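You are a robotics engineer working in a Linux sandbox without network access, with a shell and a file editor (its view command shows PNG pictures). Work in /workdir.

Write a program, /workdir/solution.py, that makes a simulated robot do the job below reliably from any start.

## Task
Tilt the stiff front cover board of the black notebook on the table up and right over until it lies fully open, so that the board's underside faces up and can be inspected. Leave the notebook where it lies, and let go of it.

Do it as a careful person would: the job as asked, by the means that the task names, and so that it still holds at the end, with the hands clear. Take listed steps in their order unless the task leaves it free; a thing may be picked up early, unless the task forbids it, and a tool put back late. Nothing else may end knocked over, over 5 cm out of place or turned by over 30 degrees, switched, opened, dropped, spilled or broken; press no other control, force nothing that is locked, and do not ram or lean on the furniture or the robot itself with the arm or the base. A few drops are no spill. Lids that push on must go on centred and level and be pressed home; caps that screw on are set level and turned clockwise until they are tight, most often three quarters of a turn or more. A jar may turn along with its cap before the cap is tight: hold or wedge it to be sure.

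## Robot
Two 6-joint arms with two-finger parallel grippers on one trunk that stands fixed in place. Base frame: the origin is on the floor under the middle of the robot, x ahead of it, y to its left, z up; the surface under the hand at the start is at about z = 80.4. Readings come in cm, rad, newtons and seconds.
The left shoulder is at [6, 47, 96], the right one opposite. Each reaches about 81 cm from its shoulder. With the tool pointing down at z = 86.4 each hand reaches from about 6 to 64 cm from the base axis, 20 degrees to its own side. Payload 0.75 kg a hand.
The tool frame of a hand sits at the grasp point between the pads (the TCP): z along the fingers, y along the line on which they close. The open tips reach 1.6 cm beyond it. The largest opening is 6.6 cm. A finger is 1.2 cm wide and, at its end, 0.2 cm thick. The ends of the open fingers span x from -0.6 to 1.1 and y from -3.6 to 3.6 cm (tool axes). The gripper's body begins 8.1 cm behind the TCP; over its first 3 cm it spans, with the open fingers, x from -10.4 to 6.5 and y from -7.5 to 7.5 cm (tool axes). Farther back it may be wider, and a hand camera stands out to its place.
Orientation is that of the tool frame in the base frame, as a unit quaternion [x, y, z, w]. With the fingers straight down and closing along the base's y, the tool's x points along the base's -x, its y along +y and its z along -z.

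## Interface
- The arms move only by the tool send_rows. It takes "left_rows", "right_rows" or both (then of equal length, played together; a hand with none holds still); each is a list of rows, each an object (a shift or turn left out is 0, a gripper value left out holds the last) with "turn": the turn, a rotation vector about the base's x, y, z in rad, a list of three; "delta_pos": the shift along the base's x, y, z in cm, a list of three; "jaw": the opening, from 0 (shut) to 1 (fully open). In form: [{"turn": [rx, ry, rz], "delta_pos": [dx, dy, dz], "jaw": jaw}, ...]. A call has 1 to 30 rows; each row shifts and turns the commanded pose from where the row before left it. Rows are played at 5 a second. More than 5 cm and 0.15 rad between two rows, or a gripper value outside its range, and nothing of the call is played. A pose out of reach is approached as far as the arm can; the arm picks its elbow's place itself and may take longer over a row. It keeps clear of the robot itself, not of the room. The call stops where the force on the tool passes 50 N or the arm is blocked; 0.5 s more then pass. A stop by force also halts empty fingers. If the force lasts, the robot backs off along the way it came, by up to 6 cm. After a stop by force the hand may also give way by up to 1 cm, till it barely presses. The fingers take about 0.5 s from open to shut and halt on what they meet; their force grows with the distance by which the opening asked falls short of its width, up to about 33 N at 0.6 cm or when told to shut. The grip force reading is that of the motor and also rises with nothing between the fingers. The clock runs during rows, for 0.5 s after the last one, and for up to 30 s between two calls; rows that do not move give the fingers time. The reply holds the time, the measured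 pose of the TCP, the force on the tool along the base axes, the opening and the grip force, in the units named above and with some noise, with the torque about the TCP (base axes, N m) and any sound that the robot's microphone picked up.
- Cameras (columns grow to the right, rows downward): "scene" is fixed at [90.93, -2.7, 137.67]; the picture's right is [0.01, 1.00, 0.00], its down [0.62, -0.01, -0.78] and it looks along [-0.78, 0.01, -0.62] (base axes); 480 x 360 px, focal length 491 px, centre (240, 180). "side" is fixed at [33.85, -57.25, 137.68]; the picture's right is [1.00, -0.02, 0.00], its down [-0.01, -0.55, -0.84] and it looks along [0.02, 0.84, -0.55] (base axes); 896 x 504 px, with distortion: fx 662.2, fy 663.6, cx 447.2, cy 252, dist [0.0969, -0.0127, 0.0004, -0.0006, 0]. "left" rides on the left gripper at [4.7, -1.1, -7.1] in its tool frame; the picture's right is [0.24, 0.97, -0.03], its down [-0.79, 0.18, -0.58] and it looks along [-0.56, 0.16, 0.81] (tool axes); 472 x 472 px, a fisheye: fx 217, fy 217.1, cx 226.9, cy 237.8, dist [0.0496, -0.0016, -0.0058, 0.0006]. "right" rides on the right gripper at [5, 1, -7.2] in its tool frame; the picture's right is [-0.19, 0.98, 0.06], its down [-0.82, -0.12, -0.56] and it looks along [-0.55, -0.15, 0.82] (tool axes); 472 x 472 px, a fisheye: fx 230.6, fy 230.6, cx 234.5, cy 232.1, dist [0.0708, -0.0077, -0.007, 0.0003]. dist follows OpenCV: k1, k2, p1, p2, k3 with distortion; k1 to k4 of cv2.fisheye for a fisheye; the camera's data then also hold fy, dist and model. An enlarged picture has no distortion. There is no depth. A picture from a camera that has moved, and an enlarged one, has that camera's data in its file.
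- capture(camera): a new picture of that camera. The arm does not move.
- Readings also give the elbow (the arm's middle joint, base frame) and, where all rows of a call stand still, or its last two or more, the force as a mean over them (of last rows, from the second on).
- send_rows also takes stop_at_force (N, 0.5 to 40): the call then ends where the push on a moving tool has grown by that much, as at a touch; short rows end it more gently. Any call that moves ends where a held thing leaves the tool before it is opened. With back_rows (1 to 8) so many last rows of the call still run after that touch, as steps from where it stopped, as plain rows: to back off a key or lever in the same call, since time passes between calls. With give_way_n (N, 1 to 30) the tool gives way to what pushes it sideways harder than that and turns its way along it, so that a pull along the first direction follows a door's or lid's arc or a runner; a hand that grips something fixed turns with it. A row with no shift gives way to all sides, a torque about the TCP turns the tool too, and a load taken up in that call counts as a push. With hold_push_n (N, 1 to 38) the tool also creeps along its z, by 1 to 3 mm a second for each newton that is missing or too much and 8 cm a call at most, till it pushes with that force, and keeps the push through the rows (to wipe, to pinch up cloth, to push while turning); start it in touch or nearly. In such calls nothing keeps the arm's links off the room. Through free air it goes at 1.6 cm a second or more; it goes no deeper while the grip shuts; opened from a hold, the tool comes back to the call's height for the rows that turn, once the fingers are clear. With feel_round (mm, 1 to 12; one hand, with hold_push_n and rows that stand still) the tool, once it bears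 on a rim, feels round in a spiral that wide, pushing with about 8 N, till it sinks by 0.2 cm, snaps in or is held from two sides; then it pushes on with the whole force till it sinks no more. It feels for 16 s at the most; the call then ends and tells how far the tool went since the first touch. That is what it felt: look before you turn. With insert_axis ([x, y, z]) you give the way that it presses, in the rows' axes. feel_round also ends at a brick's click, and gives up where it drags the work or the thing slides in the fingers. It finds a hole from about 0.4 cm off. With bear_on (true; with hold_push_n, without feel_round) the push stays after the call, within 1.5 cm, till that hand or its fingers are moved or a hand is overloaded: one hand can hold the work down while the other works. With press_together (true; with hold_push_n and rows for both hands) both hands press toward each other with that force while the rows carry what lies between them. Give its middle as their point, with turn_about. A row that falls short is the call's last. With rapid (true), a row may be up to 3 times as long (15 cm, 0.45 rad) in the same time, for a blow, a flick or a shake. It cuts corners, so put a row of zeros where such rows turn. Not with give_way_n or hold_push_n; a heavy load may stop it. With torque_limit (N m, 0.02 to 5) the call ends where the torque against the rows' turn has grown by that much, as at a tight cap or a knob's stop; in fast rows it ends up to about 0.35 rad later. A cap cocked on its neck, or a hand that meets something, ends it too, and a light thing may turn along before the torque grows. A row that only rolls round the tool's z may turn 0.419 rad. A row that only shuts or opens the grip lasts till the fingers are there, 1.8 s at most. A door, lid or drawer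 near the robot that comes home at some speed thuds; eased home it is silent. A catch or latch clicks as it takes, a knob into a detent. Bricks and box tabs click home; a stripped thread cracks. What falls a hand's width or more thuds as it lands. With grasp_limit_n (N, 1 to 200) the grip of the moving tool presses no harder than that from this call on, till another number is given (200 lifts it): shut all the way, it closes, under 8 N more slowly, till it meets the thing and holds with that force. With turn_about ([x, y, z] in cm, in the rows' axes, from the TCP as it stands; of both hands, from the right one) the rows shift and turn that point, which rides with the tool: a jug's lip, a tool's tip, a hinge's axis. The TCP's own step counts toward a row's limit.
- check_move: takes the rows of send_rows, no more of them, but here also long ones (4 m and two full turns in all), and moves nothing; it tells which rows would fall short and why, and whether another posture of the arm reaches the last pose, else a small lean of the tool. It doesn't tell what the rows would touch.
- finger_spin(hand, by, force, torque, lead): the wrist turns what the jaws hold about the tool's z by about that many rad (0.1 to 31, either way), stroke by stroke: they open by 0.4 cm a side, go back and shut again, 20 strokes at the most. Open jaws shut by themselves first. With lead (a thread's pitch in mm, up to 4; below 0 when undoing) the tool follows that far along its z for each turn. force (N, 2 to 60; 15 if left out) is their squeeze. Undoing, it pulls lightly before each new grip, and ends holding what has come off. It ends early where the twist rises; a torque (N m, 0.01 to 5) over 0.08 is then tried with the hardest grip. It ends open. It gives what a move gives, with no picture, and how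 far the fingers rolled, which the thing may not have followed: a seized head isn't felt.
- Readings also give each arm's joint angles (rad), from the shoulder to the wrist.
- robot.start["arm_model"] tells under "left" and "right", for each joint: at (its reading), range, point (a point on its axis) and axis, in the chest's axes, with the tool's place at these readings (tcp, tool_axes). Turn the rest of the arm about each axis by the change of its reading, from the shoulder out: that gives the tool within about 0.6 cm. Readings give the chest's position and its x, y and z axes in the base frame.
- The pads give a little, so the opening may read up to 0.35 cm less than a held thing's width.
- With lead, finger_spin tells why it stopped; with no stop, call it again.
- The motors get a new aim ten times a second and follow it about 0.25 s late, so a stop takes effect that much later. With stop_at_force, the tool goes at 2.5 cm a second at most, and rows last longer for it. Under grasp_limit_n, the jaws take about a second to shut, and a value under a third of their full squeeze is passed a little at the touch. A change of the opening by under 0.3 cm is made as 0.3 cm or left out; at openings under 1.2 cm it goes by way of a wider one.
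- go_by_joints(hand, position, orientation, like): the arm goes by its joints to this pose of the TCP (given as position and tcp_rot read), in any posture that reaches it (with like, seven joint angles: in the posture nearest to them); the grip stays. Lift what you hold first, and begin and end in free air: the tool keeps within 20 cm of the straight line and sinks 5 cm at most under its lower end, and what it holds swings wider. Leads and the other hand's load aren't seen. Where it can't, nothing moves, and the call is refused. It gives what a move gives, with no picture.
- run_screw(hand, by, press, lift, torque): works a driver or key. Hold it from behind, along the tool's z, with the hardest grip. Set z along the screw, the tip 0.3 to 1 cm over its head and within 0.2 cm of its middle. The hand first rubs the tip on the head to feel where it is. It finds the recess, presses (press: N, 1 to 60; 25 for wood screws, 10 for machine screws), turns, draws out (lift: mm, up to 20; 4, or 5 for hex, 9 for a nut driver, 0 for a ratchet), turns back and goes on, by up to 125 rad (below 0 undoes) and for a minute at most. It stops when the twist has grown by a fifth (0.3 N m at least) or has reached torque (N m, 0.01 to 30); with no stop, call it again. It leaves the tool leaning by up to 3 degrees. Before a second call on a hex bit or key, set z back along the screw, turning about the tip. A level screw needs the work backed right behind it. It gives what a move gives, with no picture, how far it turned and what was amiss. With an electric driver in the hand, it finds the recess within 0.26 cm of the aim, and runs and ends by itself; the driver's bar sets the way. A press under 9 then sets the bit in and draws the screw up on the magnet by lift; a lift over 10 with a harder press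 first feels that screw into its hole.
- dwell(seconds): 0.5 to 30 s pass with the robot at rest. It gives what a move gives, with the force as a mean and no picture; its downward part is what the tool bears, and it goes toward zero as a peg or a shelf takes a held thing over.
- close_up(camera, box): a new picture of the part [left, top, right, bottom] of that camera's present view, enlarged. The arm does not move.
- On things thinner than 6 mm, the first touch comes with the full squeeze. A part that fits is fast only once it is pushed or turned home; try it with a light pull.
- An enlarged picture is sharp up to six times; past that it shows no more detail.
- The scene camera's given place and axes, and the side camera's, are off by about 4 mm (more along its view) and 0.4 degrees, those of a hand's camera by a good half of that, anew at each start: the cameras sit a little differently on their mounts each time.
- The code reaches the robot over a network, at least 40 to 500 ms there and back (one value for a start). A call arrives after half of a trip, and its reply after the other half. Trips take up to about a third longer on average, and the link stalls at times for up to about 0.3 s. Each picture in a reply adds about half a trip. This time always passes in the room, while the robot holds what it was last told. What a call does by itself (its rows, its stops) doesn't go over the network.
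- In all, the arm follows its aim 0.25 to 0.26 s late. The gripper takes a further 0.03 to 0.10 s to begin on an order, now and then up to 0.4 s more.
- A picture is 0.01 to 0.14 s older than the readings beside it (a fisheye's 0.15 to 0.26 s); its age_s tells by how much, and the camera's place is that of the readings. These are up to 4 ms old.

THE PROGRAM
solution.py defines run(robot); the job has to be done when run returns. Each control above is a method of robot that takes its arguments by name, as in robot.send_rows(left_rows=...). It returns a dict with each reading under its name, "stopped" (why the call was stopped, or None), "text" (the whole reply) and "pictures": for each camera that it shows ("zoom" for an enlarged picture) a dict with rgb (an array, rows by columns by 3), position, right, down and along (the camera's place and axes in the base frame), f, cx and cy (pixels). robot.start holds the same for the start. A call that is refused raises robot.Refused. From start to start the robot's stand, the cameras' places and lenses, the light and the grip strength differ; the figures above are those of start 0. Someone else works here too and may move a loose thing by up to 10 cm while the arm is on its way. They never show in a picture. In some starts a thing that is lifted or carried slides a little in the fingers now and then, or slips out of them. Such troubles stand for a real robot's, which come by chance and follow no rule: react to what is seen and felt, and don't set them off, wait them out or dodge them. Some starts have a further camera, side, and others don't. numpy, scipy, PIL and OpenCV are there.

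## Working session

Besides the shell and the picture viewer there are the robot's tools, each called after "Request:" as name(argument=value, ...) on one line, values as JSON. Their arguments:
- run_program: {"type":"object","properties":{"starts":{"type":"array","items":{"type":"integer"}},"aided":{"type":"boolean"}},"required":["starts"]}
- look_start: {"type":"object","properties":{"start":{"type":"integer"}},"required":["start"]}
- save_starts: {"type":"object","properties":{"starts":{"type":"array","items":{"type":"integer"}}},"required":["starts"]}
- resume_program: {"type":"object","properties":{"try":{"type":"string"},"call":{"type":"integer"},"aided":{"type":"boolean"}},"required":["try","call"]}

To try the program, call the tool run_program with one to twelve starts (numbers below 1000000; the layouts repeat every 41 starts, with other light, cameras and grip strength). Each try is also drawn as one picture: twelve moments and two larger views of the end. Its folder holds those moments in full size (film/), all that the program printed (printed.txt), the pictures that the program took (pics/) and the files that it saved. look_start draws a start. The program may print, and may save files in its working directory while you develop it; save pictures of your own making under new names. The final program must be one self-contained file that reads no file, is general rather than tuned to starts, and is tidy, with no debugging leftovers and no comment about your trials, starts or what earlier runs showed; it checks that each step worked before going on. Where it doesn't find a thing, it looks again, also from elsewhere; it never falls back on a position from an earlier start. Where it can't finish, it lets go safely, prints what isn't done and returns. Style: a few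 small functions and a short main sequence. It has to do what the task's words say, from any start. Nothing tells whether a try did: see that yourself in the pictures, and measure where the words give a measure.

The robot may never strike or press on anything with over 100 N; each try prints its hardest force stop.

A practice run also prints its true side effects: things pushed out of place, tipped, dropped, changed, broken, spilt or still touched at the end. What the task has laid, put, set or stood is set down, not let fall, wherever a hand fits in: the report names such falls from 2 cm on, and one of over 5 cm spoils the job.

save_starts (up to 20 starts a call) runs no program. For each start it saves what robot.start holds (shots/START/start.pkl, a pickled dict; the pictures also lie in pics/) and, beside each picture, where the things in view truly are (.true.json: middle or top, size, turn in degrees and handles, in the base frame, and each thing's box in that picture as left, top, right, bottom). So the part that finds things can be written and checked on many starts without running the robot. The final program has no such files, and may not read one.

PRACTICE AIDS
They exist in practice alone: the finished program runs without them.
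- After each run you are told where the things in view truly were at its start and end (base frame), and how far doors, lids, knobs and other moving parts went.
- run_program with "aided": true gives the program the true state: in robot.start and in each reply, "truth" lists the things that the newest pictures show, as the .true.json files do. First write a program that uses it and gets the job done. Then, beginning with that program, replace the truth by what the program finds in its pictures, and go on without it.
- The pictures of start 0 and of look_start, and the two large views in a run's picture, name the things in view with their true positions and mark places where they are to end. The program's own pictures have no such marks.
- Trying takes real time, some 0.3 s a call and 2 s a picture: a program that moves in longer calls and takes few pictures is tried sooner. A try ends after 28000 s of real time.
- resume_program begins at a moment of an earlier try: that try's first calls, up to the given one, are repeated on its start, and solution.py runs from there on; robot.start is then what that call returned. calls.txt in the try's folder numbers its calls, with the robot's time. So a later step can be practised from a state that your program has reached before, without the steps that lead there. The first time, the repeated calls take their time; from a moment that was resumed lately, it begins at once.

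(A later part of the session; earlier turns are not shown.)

View /workdir/my/z.png

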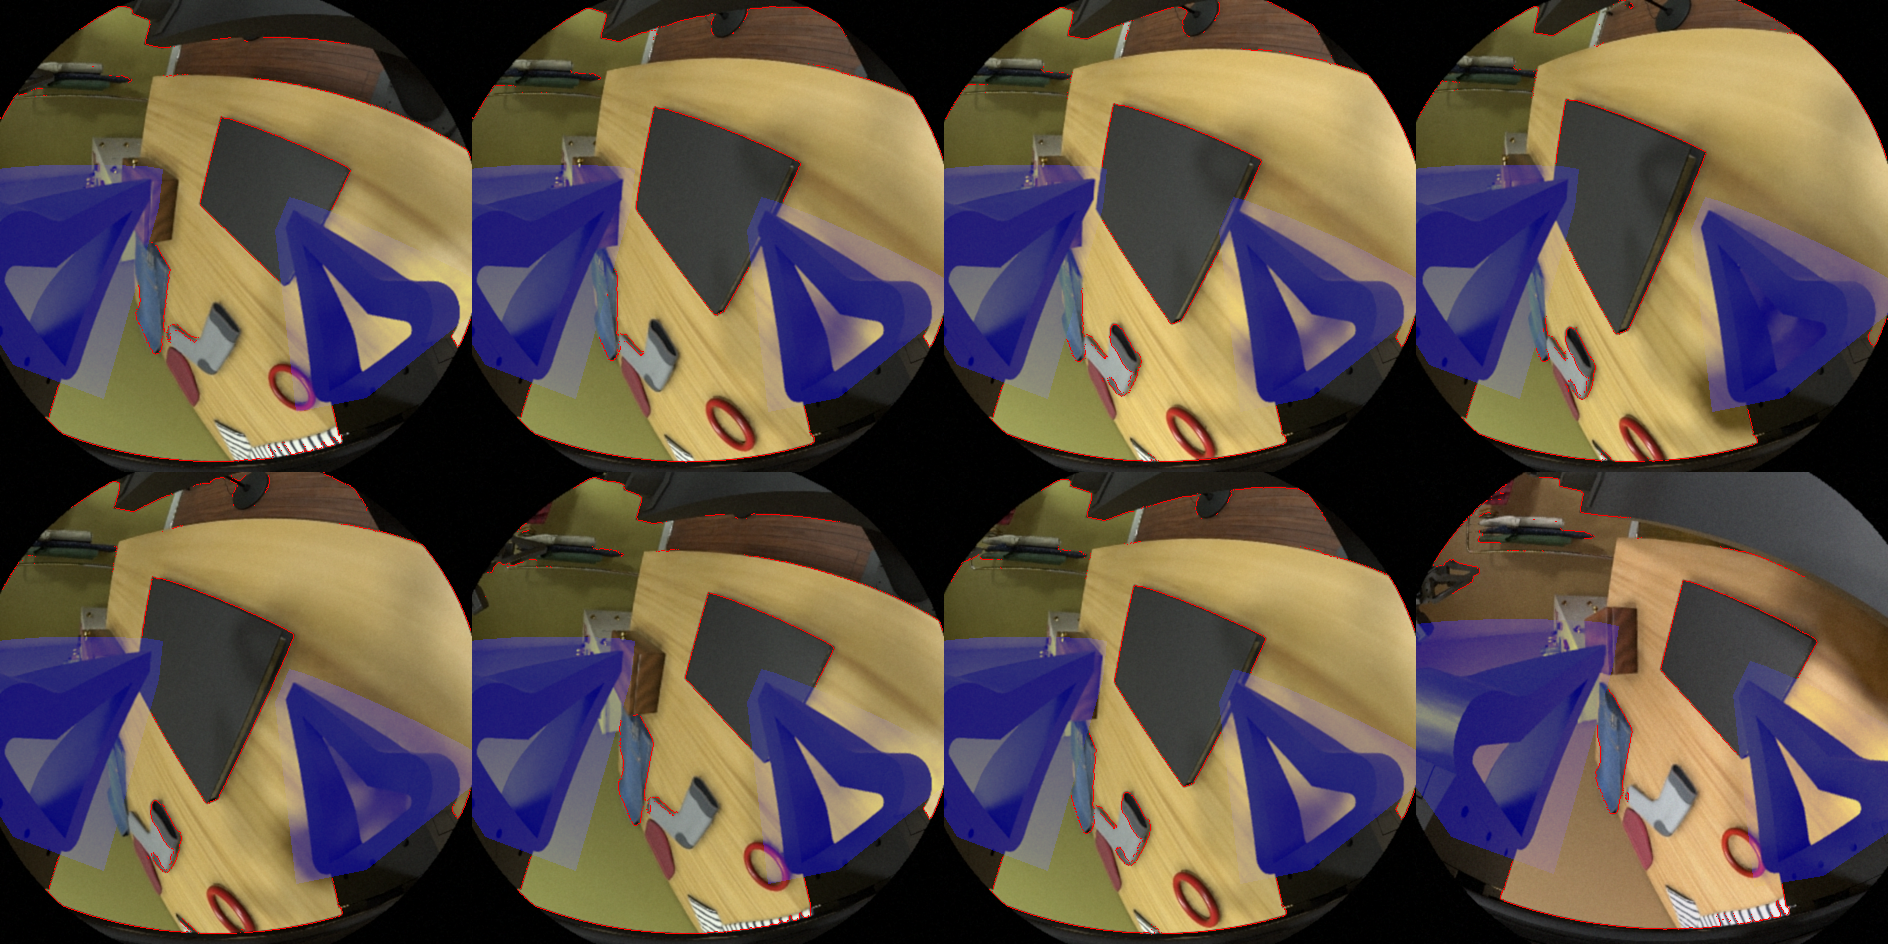

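```bash
cd /workdir; cat > main.py <<'E'
"""Open the front cover of the black notebook.

One fingertip slips under the board where it overhangs the pages at a short edge.
The board then rides loosely between the fingers while the hand follows its arc,
so that the arm's errors don't drag the notebook. Lengths are in cm.
"""
import itertools

import cv2
import numpy as np
from scipy.ndimage import map_coordinates
from scipy.optimize import least_squares
from scipy.spatial.transform import Rotation

UP = np.array([0.0, 0.0, 1.0])
HANDS = ("left", "right")
FULL_GAP = 6.6
TIP_X, TIP_Z, TIP_THICKNESS = 0.45, 1.6, 0.2
A5_WIDTH, A5_SHAPE = 15.3, 1.37  # first guess of the board's width and length per width
THICKNESS_PER_WIDTH = 0.085


class Setback(Exception):
    """A step did not work."""


def turn(vector):
    return Rotation.from_rotvec(vector).as_matrix()


def turn_vector(matrix):
    return Rotation.from_matrix(matrix).as_rotvec()


def unit(v):
    return v / np.linalg.norm(v, axis=-1, keepdims=True)


class Book:
    """A notebook lying flat; `back` points to its spine."""

    def __init__(self, x, y, z, yaw, width, shape):
        self.values = np.array([x, y, z, yaw, width, shape])
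        self.foot = self.values[:3]
        self.width, self.length, self.height = width, width * shape, width * THICKNESS_PER_WIDTH
        self.back = np.array([np.cos(yaw), np.sin(yaw), 0.0])
        self.along = np.cross(UP, self.back)

    def at(self, a, b, height=0.0):
        """Points given in half widths toward the spine and half lengths along it."""
        return (self.foot + np.multiply.outer(a, self.back) * self.width / 2
                + np.multiply.outer(b, self.along) * self.length / 2 + height * UP)

    def corners(self, height=0.0):
        return self.at([-1, 1, 1, -1], [-1, -1, 1, 1], height)

    def on_cover(self, degrees, radius, b):
        """Points of the cover when opened so far; radius is in widths from the hinge."""
        spoke = turn(np.radians(degrees) * self.along) @ -self.back
        return self.at(1, b, 0.85 * self.height) + np.multiply.outer(radius, spoke) * self.width


# ---------------------------------------------------------------- the arms

class Arm:
    """Kinematics and motion of one arm, with allowance for its joints' friction."""
    JOINTS = [0, 1, 3, 4, 5, 6]

    def __init__(self, robot, hand):
        model, chest = robot.start["arm_model"][hand], np.array(robot.start["chest position"])
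        self.robot, self.hand = robot, hand
        self.axes, points, self.zero, self.limits = (
            np.array(model[key])[self.JOINTS] for key in ("axis", "point", "at", "range"))
        self.points = points + chest
        self.tool = model["tcp"] + chest, np.array(model["tool_axes"]).T
        self.read(robot.start)
        self.aim = self.pose
        self.lags = np.zeros((2, 6))  # how far each joint trails its aim going down and up

    def read(self, reply):
        self.pose = (np.array(reply[self.hand + "_position"]),
                     Rotation.from_quat(reply[self.hand + "_tcp_rot"]).as_matrix())
        self.joints = np.array(reply[self.hand + "_joint angles"])[self.JOINTS]
        self.gap = reply[self.hand + "_grip_width"]
        self.force = np.array(reply[self.hand + "_wrist_force"])

    def forward(self, joints):
        """The tool's position, rotation and Jacobian at these joint angles."""
        rot, shift, points, axes = np.eye(3), np.zeros(3), [], []
        for axis, point, step in zip(self.axes, self.points, turn(self.axes * (joints - self.zero)[:, None])):
            points.append(rot @ point + shift)
            axes.append(rot @ axis)
            shift, rot = shift + rot @ (point - step @ point), rot @ step
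        place = rot @ self.tool[0] + shift
        return place, rot @ self.tool[1], np.hstack([np.cross(axes, place - points), axes]).T

    def inverse(self, pose, joints):
        """Joint angles near the given ones that reach the pose, or None."""
        for _ in range(40):
            place, rot, jacobian = self.forward(joints)
            miss = np.r_[pose[0] - place, turn_vector(pose[1] @ rot.T)]
            if np.abs(miss).max() < 1e-4:
                return joints
            step = np.linalg.solve(jacobian.T @ jacobian + 1e-3 * np.eye(6), jacobian.T @ miss)
            joints = np.clip(joints + step * min(1, 0.3 / np.abs(step).max()), *self.limits.T)
        return None

    def joint_change(self, pose):
        """The change of the joints that leads from the measured pose to this one."""
        ends = [self.inverse(p, self.joints) for p in (self.pose, pose)]
        if any(end is None for end in ends):
            raise Setback("a pose is out of reach")
        return ends[1] - ends[0]

    def pose_after(self, change):
        (p0, r0, _), (p1, r1, _) = self.forward(self.joints), self.forward(self.joints + change)
        return self.pose[0] + p1 - p0, r1 @ r0.T @ self.pose[1]

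    def send(self, aims, gap=None, stride=2.5):
        rows = []
        for place, rot in aims:
            shift, twist = place - self.aim[0], turn_vector(rot @ self.aim[1].T)
            count = int(max(np.linalg.norm(shift) / stride, np.linalg.norm(twist) / 0.12)) + 1
            rows += [{"delta_pos": (shift / count).tolist(), "turn": (twist / count).tolist()}] * count
            self.aim = place, rot
        if gap is not None:
            jaws = np.clip(np.linspace(self.gap, gap, len(rows) + 1)[1:] / FULL_GAP, 0, 1)
            rows = [dict(row, jaw=float(jaw)) for row, jaw in zip(rows, jaws)]
        for first in range(0, len(rows), 30):
            reply = self.robot.send_rows(**{self.hand + "_rows": rows[first:first + 30]})
            self.read(reply)
            if reply["stopped"]:
                break
        if reply["stopped"] or np.linalg.norm(self.aim[0] - self.pose[0]) > 4.5:
            self.aim = self.pose
            raise Setback(f"the {self.hand} arm was held up")

    def travel(self, pose):
        """A long move through free air, with all joints turning evenly."""
        change = self.joint_change(pose)
        self.send([self.pose_after(change * part) for part in np.linspace(0, 1, 7)[1:]], FULL_GAP)
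        self.lags[:] = self.joint_change(self.aim)

    def shift(self, offset, stride=1.0):
        self.send([(self.aim[0] + offset, self.aim[1])], stride=stride)

    def step(self, pose, gap=None, stride=0.6):
        """An exact move: each joint is aimed past its goal by as much as it has been trailing."""
        change, before = self.joint_change(pose), self.pose
        lead = np.select([change < -5e-4, change > 5e-4], self.lags, self.joint_change(self.aim))
        self.send([self.pose_after(change + lead)], gap, stride)
        moved, lag = -self.joint_change(before), self.joint_change(self.aim)
        for known, way in zip(self.lags, (-1, 1)):
            known += (lag - known) * np.select([way * moved > 0.002, way * (lag - known) > 0], [0.5, 1.0])

    def settle(self, pose, within):
        for _ in range(10):
            self.step(pose)
            if np.abs(pose[0] - self.pose[0]).max() < within:
                return
        if np.abs(pose[0] - self.pose[0]).max() > 3 * within:
            raise Setback("the hand does not come to its place")

    def touch_down(self, depth):
        """Sink in short steps till the fingertip rests on something."""
        stalls = 0
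        for _ in range(int(depth / 0.3)):
            height = self.pose[0][2]
            self.shift(-0.3 * UP)
            stalls = stalls + 1 if height - self.pose[0][2] < 0.13 else 0
            if stalls == 2:
                return
        raise Setback("the fingertip did not meet the table")

    def rest(self, ahead=26.0, inward=17.0):
        """Go to a high pose, fingers down, given from the shoulder."""
        shoulder = self.points[1]
        self.travel((shoulder + [ahead, -inward * np.sign(shoulder[1]), 13.0], np.diag([-1.0, 1.0, -1.0])))


# ---------------------------------------------------------------- seeing

class View:
    """One picture with its camera model. A hand's camera needs its arm, to mask the fingers."""

    def __init__(self, picture, arm=None):
        self.rgb = cv2.GaussianBlur(np.float32(picture["rgb"]), (0, 0), 0.8)
        self.red, self.warmth = self.rgb[..., 0], self.rgb[..., 0] - self.rgb[..., 2]
        warm = self.warmth >= min(np.percentile(self.warmth, 90), 25)
        self.wood = np.median(self.rgb[warm & (self.red >= np.percentile(self.red[warm], 60))], axis=0)
        self.eye = np.array(picture["position"], float)
        self.axes = np.array([picture["right"], picture["down"], picture["along"]], float)
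        self.centre = np.array([picture["cx"], picture["cy"]]) - 0.5
        self.focal = np.array([picture["f"], picture.get("fy", picture["f"])])
        self.angles, self.radii = self.lens(picture)
        self.arm, self.pivot = arm, arm.pose[0] if arm else self.eye
        self.hidden = np.zeros(self.red.shape, np.uint8)
        if arm:
            self.mask_fingers()

    @staticmethod
    def lens(picture):
        """A table of a ray's angle off the axis against its radius in the picture."""
        k = picture.get("dist", np.zeros(5))
        if picture.get("model") == "fisheye":
            t = np.linspace(0, 1.6, 800)
            return t, t * (1 + k[0] * t**2 + k[1] * t**4 + k[2] * t**6 + k[3] * t**8)
        t = np.linspace(0, 1.3, 800)
        return np.arctan(t), np.maximum.accumulate(t * (1 + k[0] * t**2 + k[1] * t**4 + k[4] * t**6))

    def mask_fingers(self):
        place, rot = self.arm.pose
        tip = [[x, self.arm.gap / 2 + y, 2.0] for x in (-0.5, 1.4) for y in (-0.3, 0.5)]
        root = [[x, self.arm.gap / 2 + y, -6.0] for x in (-2.3, 3.8) for y in (-0.3, 2.6)]
        for side in (-1, 1):
            finger = np.linspace(tip, root, 8).reshape(-1, 3) * [1, side, 1]
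            cv2.fillConvexPoly(self.hidden, cv2.convexHull(np.int32(self.project(finger @ rot.T + place))), 1)

    def project(self, points):
        d = (points - self.eye) @ self.axes.T
        off = np.linalg.norm(d[..., :2], axis=-1, keepdims=True) + 1e-9
        radius = np.interp(np.arctan2(off, d[..., 2:]), self.angles, self.radii)
        return self.centre + self.focal * d[..., :2] / off * radius

    def rays(self, pixels):
        d = (pixels - self.centre) / self.focal
        off = np.linalg.norm(d, axis=-1, keepdims=True) + 1e-9
        angle = np.interp(off, self.radii, self.angles)
        return np.concatenate([d / off * np.sin(angle), np.cos(angle)], -1) @ self.axes

    def correct(self, skew):
        """Turn the camera about the tool, as the hand truly stands."""
        self.eye, self.axes = self.pivot + skew @ (self.eye - self.pivot), self.axes @ skew.T
        return self


def look(robot, camera, arm=None):
    return View(robot.capture(camera=camera)["pictures"][camera], arm)


def sample(image, pixels, outside=0):
    return map_coordinates(image, [pixels[..., 1], pixels[..., 0]], order=1, cval=outside)


def dark_outlines(view):
    """For each dark, colourless patch, the pixels at which it borders on the bright table."""
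    dark = (view.warmth < 0.4 * (view.wood[0] - view.wood[2])) & (view.red < 0.75 * view.wood[0])
    dark = cv2.morphologyEx(np.uint8(dark & (view.hidden == 0)), cv2.MORPH_CLOSE, np.ones((5, 5), np.uint8))
    dark = cv2.morphologyEx(dark, cv2.MORPH_OPEN, np.ones((3, 3), np.uint8))
    _, labels, stats, _ = cv2.connectedComponentsWithStats(dark, connectivity=4)
    for label in np.flatnonzero(stats[1:, cv2.CC_STAT_AREA] > 0.004 * dark.size) + 1:
        colour = np.median(view.rgb[labels == label], axis=0)
        if np.ptp(colour) > 0.3 * colour.max() + 8:
            continue
        contours, _ = cv2.findContours(np.uint8(labels == label), cv2.RETR_EXTERNAL, cv2.CHAIN_APPROX_NONE)
        border = np.float64(contours[0][:, 0])
        out = unit(np.roll(border, -4, 0) - np.roll(border, 4, 0) + 1e-6)[:, ::-1] * [-1, 1]
        steps = np.arange(-4, 4.01, 0.25)
        profile = sample(view.red, border[:, None] + steps[:, None] * out[:, None])
        slope = profile[:, 4:] - profile[:, :-4]
        edge = border + steps[2:-2][slope.argmax(1), None] * out
        good = (profile[:, -1] > 0.4 * view.wood[0]) & (slope.max(1) > 0.04 * view.wood[0])
        good &= sample(view.hidden, edge + 2 * out) == 0
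        if good.sum() > 80:
            yield edge[good]


def misfit(book, eye, rays):
    """The angle by which each ray passes outside each of the closed book's four sides."""
    faces = [book.corners(height) - eye for height in (0.0, book.height)]
    return np.minimum(*[rays @ unit(np.cross(face, np.roll(face, -1, 0))).T for face in faces])


def fit(outlines, guess, slack=(50, 50, 50, 1, 1.5, 0.05)):
    """Fit the book and the cameras' errors to (view, rays) pairs.

    Gives the book and, for each view, its true turn and its rays' misfit in pixels.
    """
    def errors(x):
        for (view, rays), error in zip(outlines, x[6:].reshape(-1, 6)):
            shift, tilt = (0.7, 0.05) if view.arm else (0.4, 0.007)
            skew = turn(tilt * error[3:])
            eye = view.pivot + shift * error[:3] + skew @ (view.eye - view.pivot)
            yield skew, misfit(Book(*x[:6]), eye, rays @ skew.T) * view.focal[0]

    def residuals(x, soft):
        off = np.concatenate([pixels.max(1) for _, pixels in errors(x)])
        return np.r_[0.5 * np.sign(off) * np.sqrt(np.log1p((off / soft)**2)), x[6:], (x[:6] - guess.values) / slack]

    x = np.r_[guess.values, np.zeros(6 * len(outlines))]
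    for soft in (30.0, 5.0, 1.0):
        x = least_squares(residuals, x, args=(soft,), max_nfev=20, x_scale="jac").x
    return Book(*x[:6]), list(errors(x))


def sight(view):
    """The closed notebook as one picture shows it, (book, rays to its outline), or None."""
    found = []
    for edge in dark_outlines(view):
        rays = view.rays(edge[np.linspace(0, len(edge) - 1, 160).astype(int)])
        if rays[:, 2].max() > -0.08:
            continue
        centre, size, angle = cv2.minAreaRect(np.float32(rays[:, :2] / -rays[:, 2:]))
        yaw = np.radians((angle + 90 * (size[0] < size[1])) % 180 - 90)
        foot = view.eye + np.r_[centre, -1] * A5_WIDTH * (1 + A5_SHAPE) / sum(size)
        if min(size) < 0.45 * max(size) or not (15 < foot[0] < 85 and 45 < foot[2] < 105):
            continue
        book, [(_, pixels)] = fit([(view, rays)], Book(*foot, yaw, A5_WIDTH, A5_SHAPE))
        on = np.abs(pixels.max(1)) < 1.5
        corners = view.project(book.corners())
        sides = np.abs(corners - np.roll(corners, -1, 0)).max(1)
        seen = np.bincount(pixels.argmax(1)[on], minlength=4) * len(edge) / len(rays) / sides
        if on.mean() > 0.7 and seen.min() > 0.15 and seen.mean() > 0.5 and abs(book.values[5] - A5_SHAPE) < 0.15:
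            found.append((on.mean() * seen.mean(), book, rays))
    return max(found, key=lambda f: f[0])[1:] if found else None


def triangulate(sightings):
    """The book that most (view, book, rays) sightings agree on, if two or more do."""
    best, best_score = None, 1.0
    for scale in np.arange(0.7, 1.4, 0.01):
        feet = np.array([view.eye + scale * (book.foot - view.eye) for view, book, _ in sightings])
        for foot, (_, book, _) in zip(feet, sightings):
            votes = np.maximum(0, 1 - (np.linalg.norm(feet - foot, axis=1) / 6)**2)
            if votes.sum() > best_score:
                agreed = [(view, rays) for (view, _, rays), vote in zip(sightings, votes) if vote]
                best = agreed, Book(*foot, book.values[3], scale * book.width, book.values[5])
                best_score = votes.sum()
    return fit(*best)[0] if best else None


def look_round(robot, arms):
    return [look(robot, camera, arms.get(camera)) for camera in robot.start["pictures"]]


def find_notebook(robot, arms):
    """Look with all cameras, moving the hands elsewhere till two of them agree."""
    for lookout in (None, (22, 33), (26, 15), (24, -12), (14, 36), (34, 33)):
        if lookout:
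            for arm in arms.values():
                arm.rest(*lookout)
        views = look_round(robot, arms)
        book = triangulate([(view, *seen) for view in views if (seen := sight(view))])
        if book:
            return book, views
    raise Setback("the closed notebook is not to be seen")


# ---------------------------------------------------------------- the hand's way

class Swing:
    """The poses in which one arm carries the cover by one short edge (side = 1 or -1)."""

    def __init__(self, arm, book, side, radii, slants):
        self.arm, self.book, self.side, self.radii, self.slants = arm, book, side, radii, slants
        self.skew = np.eye(3)  # the hand's true turn against its readings
        self.tip_error = np.zeros(3)

    @property
    def out(self):
        return self.side * self.book.along

    def rotation(self, degrees):
        """Fingers pointing in over the edge and down, their pads as flat to the board as may be."""
        dip = np.radians(np.interp(degrees, [4, 15, 30, 90], [28, 20, 22, 40]))
        slant = np.radians(np.interp(degrees, [15, 100], self.slants))
        z = np.cos(dip) * (np.sin(slant) * self.book.back - np.cos(slant) * self.out) - np.sin(dip) * UP
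        y = -self.side * turn(np.radians(degrees) * self.book.along) @ UP
        y = unit(y - (y @ z) * z)
        return np.column_stack([np.cross(y, z), y, z])

    def placing(self, tool_point, point, rot):
        return point - rot @ (tool_point + self.tip_error), self.skew.T @ rot

    def beside(self, away, height):
        """The lower fingertip so far out from the closed book's edge and over the table."""
        point = self.book.at(1 - 2 * self.radii[0], self.side, height) + away * self.out
        return self.placing([TIP_X, self.side * FULL_GAP / 2, TIP_Z], point, self.rotation(0))

    def carrying(self, degrees):
        """The pose and opening at which the board leans on the one pad or, past upright, the other."""
        gap = np.interp(degrees, [25, 70, 100, 160], [FULL_GAP, 2.6, 2.6, FULL_GAP])
        depth = np.interp(degrees, [0, 4, 15, 45, 80], [0.45, 0.6, 1.1, 2.2, 3.2])
        pad = self.side * gap / 2 * np.interp(degrees, [70, 110], [1, -1])
        point = self.book.on_cover(degrees, np.interp(degrees, [50, 120], self.radii), self.side)
        return self.placing([TIP_X, pad, TIP_Z - depth], point, self.rotation(degrees)), gap

    def in_reach(self):
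        """Whether the whole way keeps off the joints' limits, a straight wrist and the robot itself."""
        arm, joints = self.arm, self.arm.joints
        poses = [self.beside(3, 12), self.beside(3, 0)] + [self.carrying(d)[0] for d in range(0, 181, 15)]
        poses += [(poses[-1][0] + 4 * self.out + rise * UP, poses[-1][1]) for rise in (0, 4)]
        for place, rot in poses:
            joints = arm.inverse((place + unit(place - arm.points[1]), rot), joints)
            if joints is None or np.abs(arm.limits.T - joints).min() < 0.08 or joints[4] < 0.2:
                return False
        poses.insert(2, (poses[1][0] - [2.5, 0, 0], poses[1][1]))
        poses.insert(0, arm.pose_after(arm.joint_change(poses[0]) / 2))
        rows = [{"delta_pos": (b[0] - a[0]).tolist(), "turn": turn_vector(b[1] @ a[1].T).tolist()}
                for a, b in zip([arm.aim] + poses, poses)]
        return "fall short" not in arm.robot.check_move(**{arm.hand + "_rows": rows})["text"]


def bare_share(book, side, views):
    """How much of the table beside this short edge some camera sees bare."""
    points = book.at(*np.meshgrid(np.linspace(-0.8, 2.4, 12), side * np.linspace(1.2, 2.6, 8)))
    bare = []
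    for view in views:
        pixels = view.project(points)
        bare.append((sample(view.rgb[..., 1], pixels) > 0.65 * view.wood[1])
                    & (sample(view.warmth, pixels) > 0.5 * (view.wood[0] - view.wood[2])))
    return np.any(bare, axis=0).mean()


def plan_swing(arms, book, views):
    """The most comfortable way in reach, by the edge with more room beside it if possible."""
    starts = [(0.7, 0), (0.55, 0), (0.7, 20), (0.55, -20), (0.8, 35), (0.4, -20)]
    ends = [(0.6, 25), (0.5, 35), (0.4, 45), (0.35, 55)]
    for side in sorted((1, -1), key=lambda s: -bare_share(book, s, views)):
        by_distance = sorted(arms.values(), key=lambda arm: np.linalg.norm(arm.points[1] - book.at(0, 2 * side)))
        for arm, start, end in itertools.product(by_distance, starts, ends):
            swing = Swing(arm, book, side, *zip(start, end))
            if swing.in_reach():
                return swing
    raise Setback("neither hand can reach the cover's whole way")


# ---------------------------------------------------------------- the steps

def take_aim(robot, swing, tolerance):
    """Place the book against the hand by the hand's own camera; gives the corrected view."""
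    view = look(robot, swing.arm.hand, swing.arm)
    seen = sight(view)
    if seen is None:
        raise Setback("the hand's camera does not show the notebook")
    book, [(skew, _)] = fit([(view, seen[1])], swing.book, slack=(50, 50, 50, 0.005, 0.01, 0.01))
    if np.linalg.norm(book.foot - swing.book.foot) > tolerance or np.linalg.norm(turn_vector(skew)) > 0.2:
        raise Setback("the notebook is not where it was seen")
    swing.book, swing.skew = book, skew
    return view.correct(skew)


def gauge_fingertip(swing, view):
    """With the tip on the table, its true place is where the ray to it meets the table."""
    place, rot = swing.arm.pose[0], swing.skew @ swing.arm.pose[1]
    tip = np.array([TIP_X, swing.side * FULL_GAP / 2, TIP_Z])
    z, x = np.meshgrid(np.arange(-1.3, 1.3, 0.03), np.linspace(-0.2, 0.2, 5))
    strip = (tip + np.stack([x, 0 * x, z], -1)) @ rot.T + place
    profile = sample(view.red, view.project(strip)).min(0)
    ray = strip[2, np.argmax(profile[4:] - profile[:-4]) + 2] - view.eye
    point = view.eye + ray * (swing.book.foot[2] + TIP_THICKNESS - view.eye[2]) / ray[2]
    swing.tip_error = (point - place) @ rot - tip
    if np.linalg.norm(swing.tip_error) > 1.5:
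        raise Setback("the hand came to rest on something other than the table")


def approach(robot, swing):
    """Set the fingertip on the table beside the edge, looking again on the way down."""
    arm = swing.arm
    arm.travel(swing.beside(3, 12))
    take_aim(robot, swing, 4.5)
    arm.step(swing.beside(2.5, 4), stride=2)
    take_aim(robot, swing, 1.5)
    arm.step(swing.beside(2, 1.2))
    arm.touch_down(3.5)
    gauge_fingertip(swing, take_aim(robot, swing, 1.0))


def catch_cover(robot, swing):
    """Slip the fingertip between the two boards and raise the upper one a little."""
    arm, height = swing.arm, 0.55 * swing.book.height
    arm.settle(swing.beside(1.2, height), 0.15)
    take_aim(robot, swing, 1.0)
    arm.settle(swing.beside(0.5, height), 0.12)
    for away in (0.05, -0.35):
        arm.step(swing.beside(away, height))
    for degrees in (0, 2, 4, 7, 10):
        arm.step(*swing.carrying(degrees))
    look(robot, arm.hand, arm)


def carry_over(robot, swing):
    for degrees in (15, 20, 26, *range(32, 161, 8)):
        swing.arm.step(*swing.carrying(degrees))
        if degrees in (48, 128):
            look(robot, swing.arm.hand, swing.arm)


def lay_down(swing):
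    """Bring the fingertip down to the table and draw it out, so that the board slides down it."""
    arm = swing.arm
    arm.step(*swing.carrying(166))
    arm.touch_down(5.0)
    place, rot = arm.pose
    arm.settle((place + 0.3 * UP, rot), 0.2)
    for away in (0.7, 1.4, 2.1, 3.0, 4.0):
        arm.step((place + 0.3 * UP + away * swing.out, rot), stride=0.3)
    arm.step((place + 4 * UP + 4 * swing.out, rot), stride=1.5)


def run(robot):
    arms = {hand: Arm(robot, hand) for hand in HANDS}
    book, views = find_notebook(robot, arms)
    for arm in arms.values():
        arm.rest()
    swing = plan_swing(arms, book, views)
    approach(robot, swing)
    catch_cover(robot, swing)
    carry_over(robot, swing)
    lay_down(swing)
    swing.arm.rest()
    look_round(robot, arms)
E
cat > dbg.py <<'E'


# ---- development wrapper
np.set_printoptions(precision=2, suppress=True, linewidth=190)
_LOG = open('log.txt', 'w')
def _p(*a): print(*a, file=_LOG, flush=True)
class _R:
    def __init__(s, r): s.r = r; s.start = r.start; s.Refused = r.Refused; s.last = r.start
    def __getattr__(s, n):
        def f(**k):
            out = getattr(s.r, n)(**k)
            if n == 'send_rows':
                s.last = out
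                if 'sound' in out['text'] or 'short' in out['text'] or out['stopped']: _p('TEXT', out['stopped'], [l for l in out['text'].split('\n') if not l.startswith(('left_', 'right_', 'chest', 'time'))])
            if n == 'check_move': _p('check', {a: b for a, b in out.items() if a != 'truth'})
            return out
        return f
_tag = ['']
def _wrap(owner, name, after):
    f = owner[name] if isinstance(owner, dict) else getattr(owner, name)
    def g(*a, **k):
        out = f(*a, **k); after(out, *a, **k); return out
    owner.__setitem__(name, g) if isinstance(owner, dict) else setattr(owner, name, g)
def _tr(arm):
    T = {t['name']: t for t in arm.robot.last.get('truth', [])}
    c = T.get('notebook cover', {}); return f"| {c.get('now')} {c.get('pivot')} {T.get('notebook', {}).get('yaw')}"
_wrap(Swing, 'carrying', lambda o, s, d: _tag.__setitem__(0, f'deg{d}'))
_wrap(Swing, 'beside', lambda o, s, a, h: _tag.__setitem__(0, f'bes{a},{h:.1f}'))
_wrap(Arm, 'step', lambda o, a, pose, *r, **k: _p(a.robot.last['time_s'], 'step', _tag[0], 'err', a.pose[0] - pose[0], 'gap', a.gap, 'F', a.force, _tr(a)))
_wrap(Arm, 'shift', lambda o, a, *r, **k: _p(a.robot.last['time_s'], 'shift', a.pose[0], 'gap', a.gap, 'F', a.force, _tr(a)))
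_wrap(Arm, 'travel', lambda o, a, pose: _p(a.robot.last['time_s'], 'travel', a.hand, pose[0], 'err', a.pose[0] - pose[0], a.joints, _tr(a)))
_wrap(globals(), 'find_notebook', lambda o, *a: _p('found', o[0].values))
_wrap(globals(), 'plan_swing', lambda o, *a: _p('plan', o.arm.hand, o.side, o.radii, o.slants))
_wrap(globals(), 'take_aim', lambda o, r, s, *a: _p('aim', s.book.values.round(3).tolist(), np.degrees(turn_vector(s.skew)).round(2).tolist()))
_wrap(globals(), 'gauge_fingertip', lambda o, s, v: _p('tip', s.tip_error))
_run = run
def run(robot): _run(_R(robot))
E
cat main.py dbg.py > solution.py
```

```text
(no output)
```

Request:
run_program(starts=[0], aided=true)

```text
start 0: the program crashed; ended at 8 s after 6 calls; force stops 0; side effects: none; picture: runs/008_start0/film.png
truly, at the start (base frame, cm): notebook cover middle [40.0, -0.1, 81.6], turned to -0.0 degrees (shut 0.0, open 180.0); notebook middle [40.0, -0.1, 81.0], turned -177.0 degrees; jewelry box lid middle [57.6, -31.5, 87.4], turned to -0.0 degrees (shut 0.0, open 102.0); jewelry box middle [57.7, -31.5, 83.5], turned 97.0 degrees; red bangle middle [60.7, 21.4, 81.1], turned 93.0 degrees
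truly, at the end (base frame, cm): notebook cover middle [40.0, -0.1, 81.6], turned to -0.0 degrees (shut 0.0, open 180.0); jewelry box lid middle [57.6, -31.5, 87.4], turned to -0.0 degrees (shut 0.0, open 102.0); jewelry box middle [57.7, -31.5, 83.5], turned 97.0 degrees; red bangle middle [60.7, 21.4, 81.1], turned 93.0 degrees; notebook middle [40.0, -0.1, 81.0], turned -177.0 degrees
truly, parts that move: notebook cover turns from 0 (shut) to 180 (open) degrees: -0 at the start, -0 to -0 on the way, -0 at the end; jewelry box lid turns from 0 (shut) to 102 (open) degrees: -0 at the start, -0 to -0 on the way, -0 at the end
Traceback (most recent call last):
  File "solution.py", line 549, in run
    def run(robot): _run(_R(robot))
                    ~~~~^^^^^^^^^^^
  File "solution.py", line 506, in run
    swing = plan_swing(arms, book, views)
  File "solution.py", line 534, in g
    out = f(*a, **k); after(out, *a, **k); return out
  File "solution.py", line 425, in plan_swing
    raise Setback("neither hand can reach the cover's whole way")
<run_path>.Setback: neither hand can reach the cover's whole way
```

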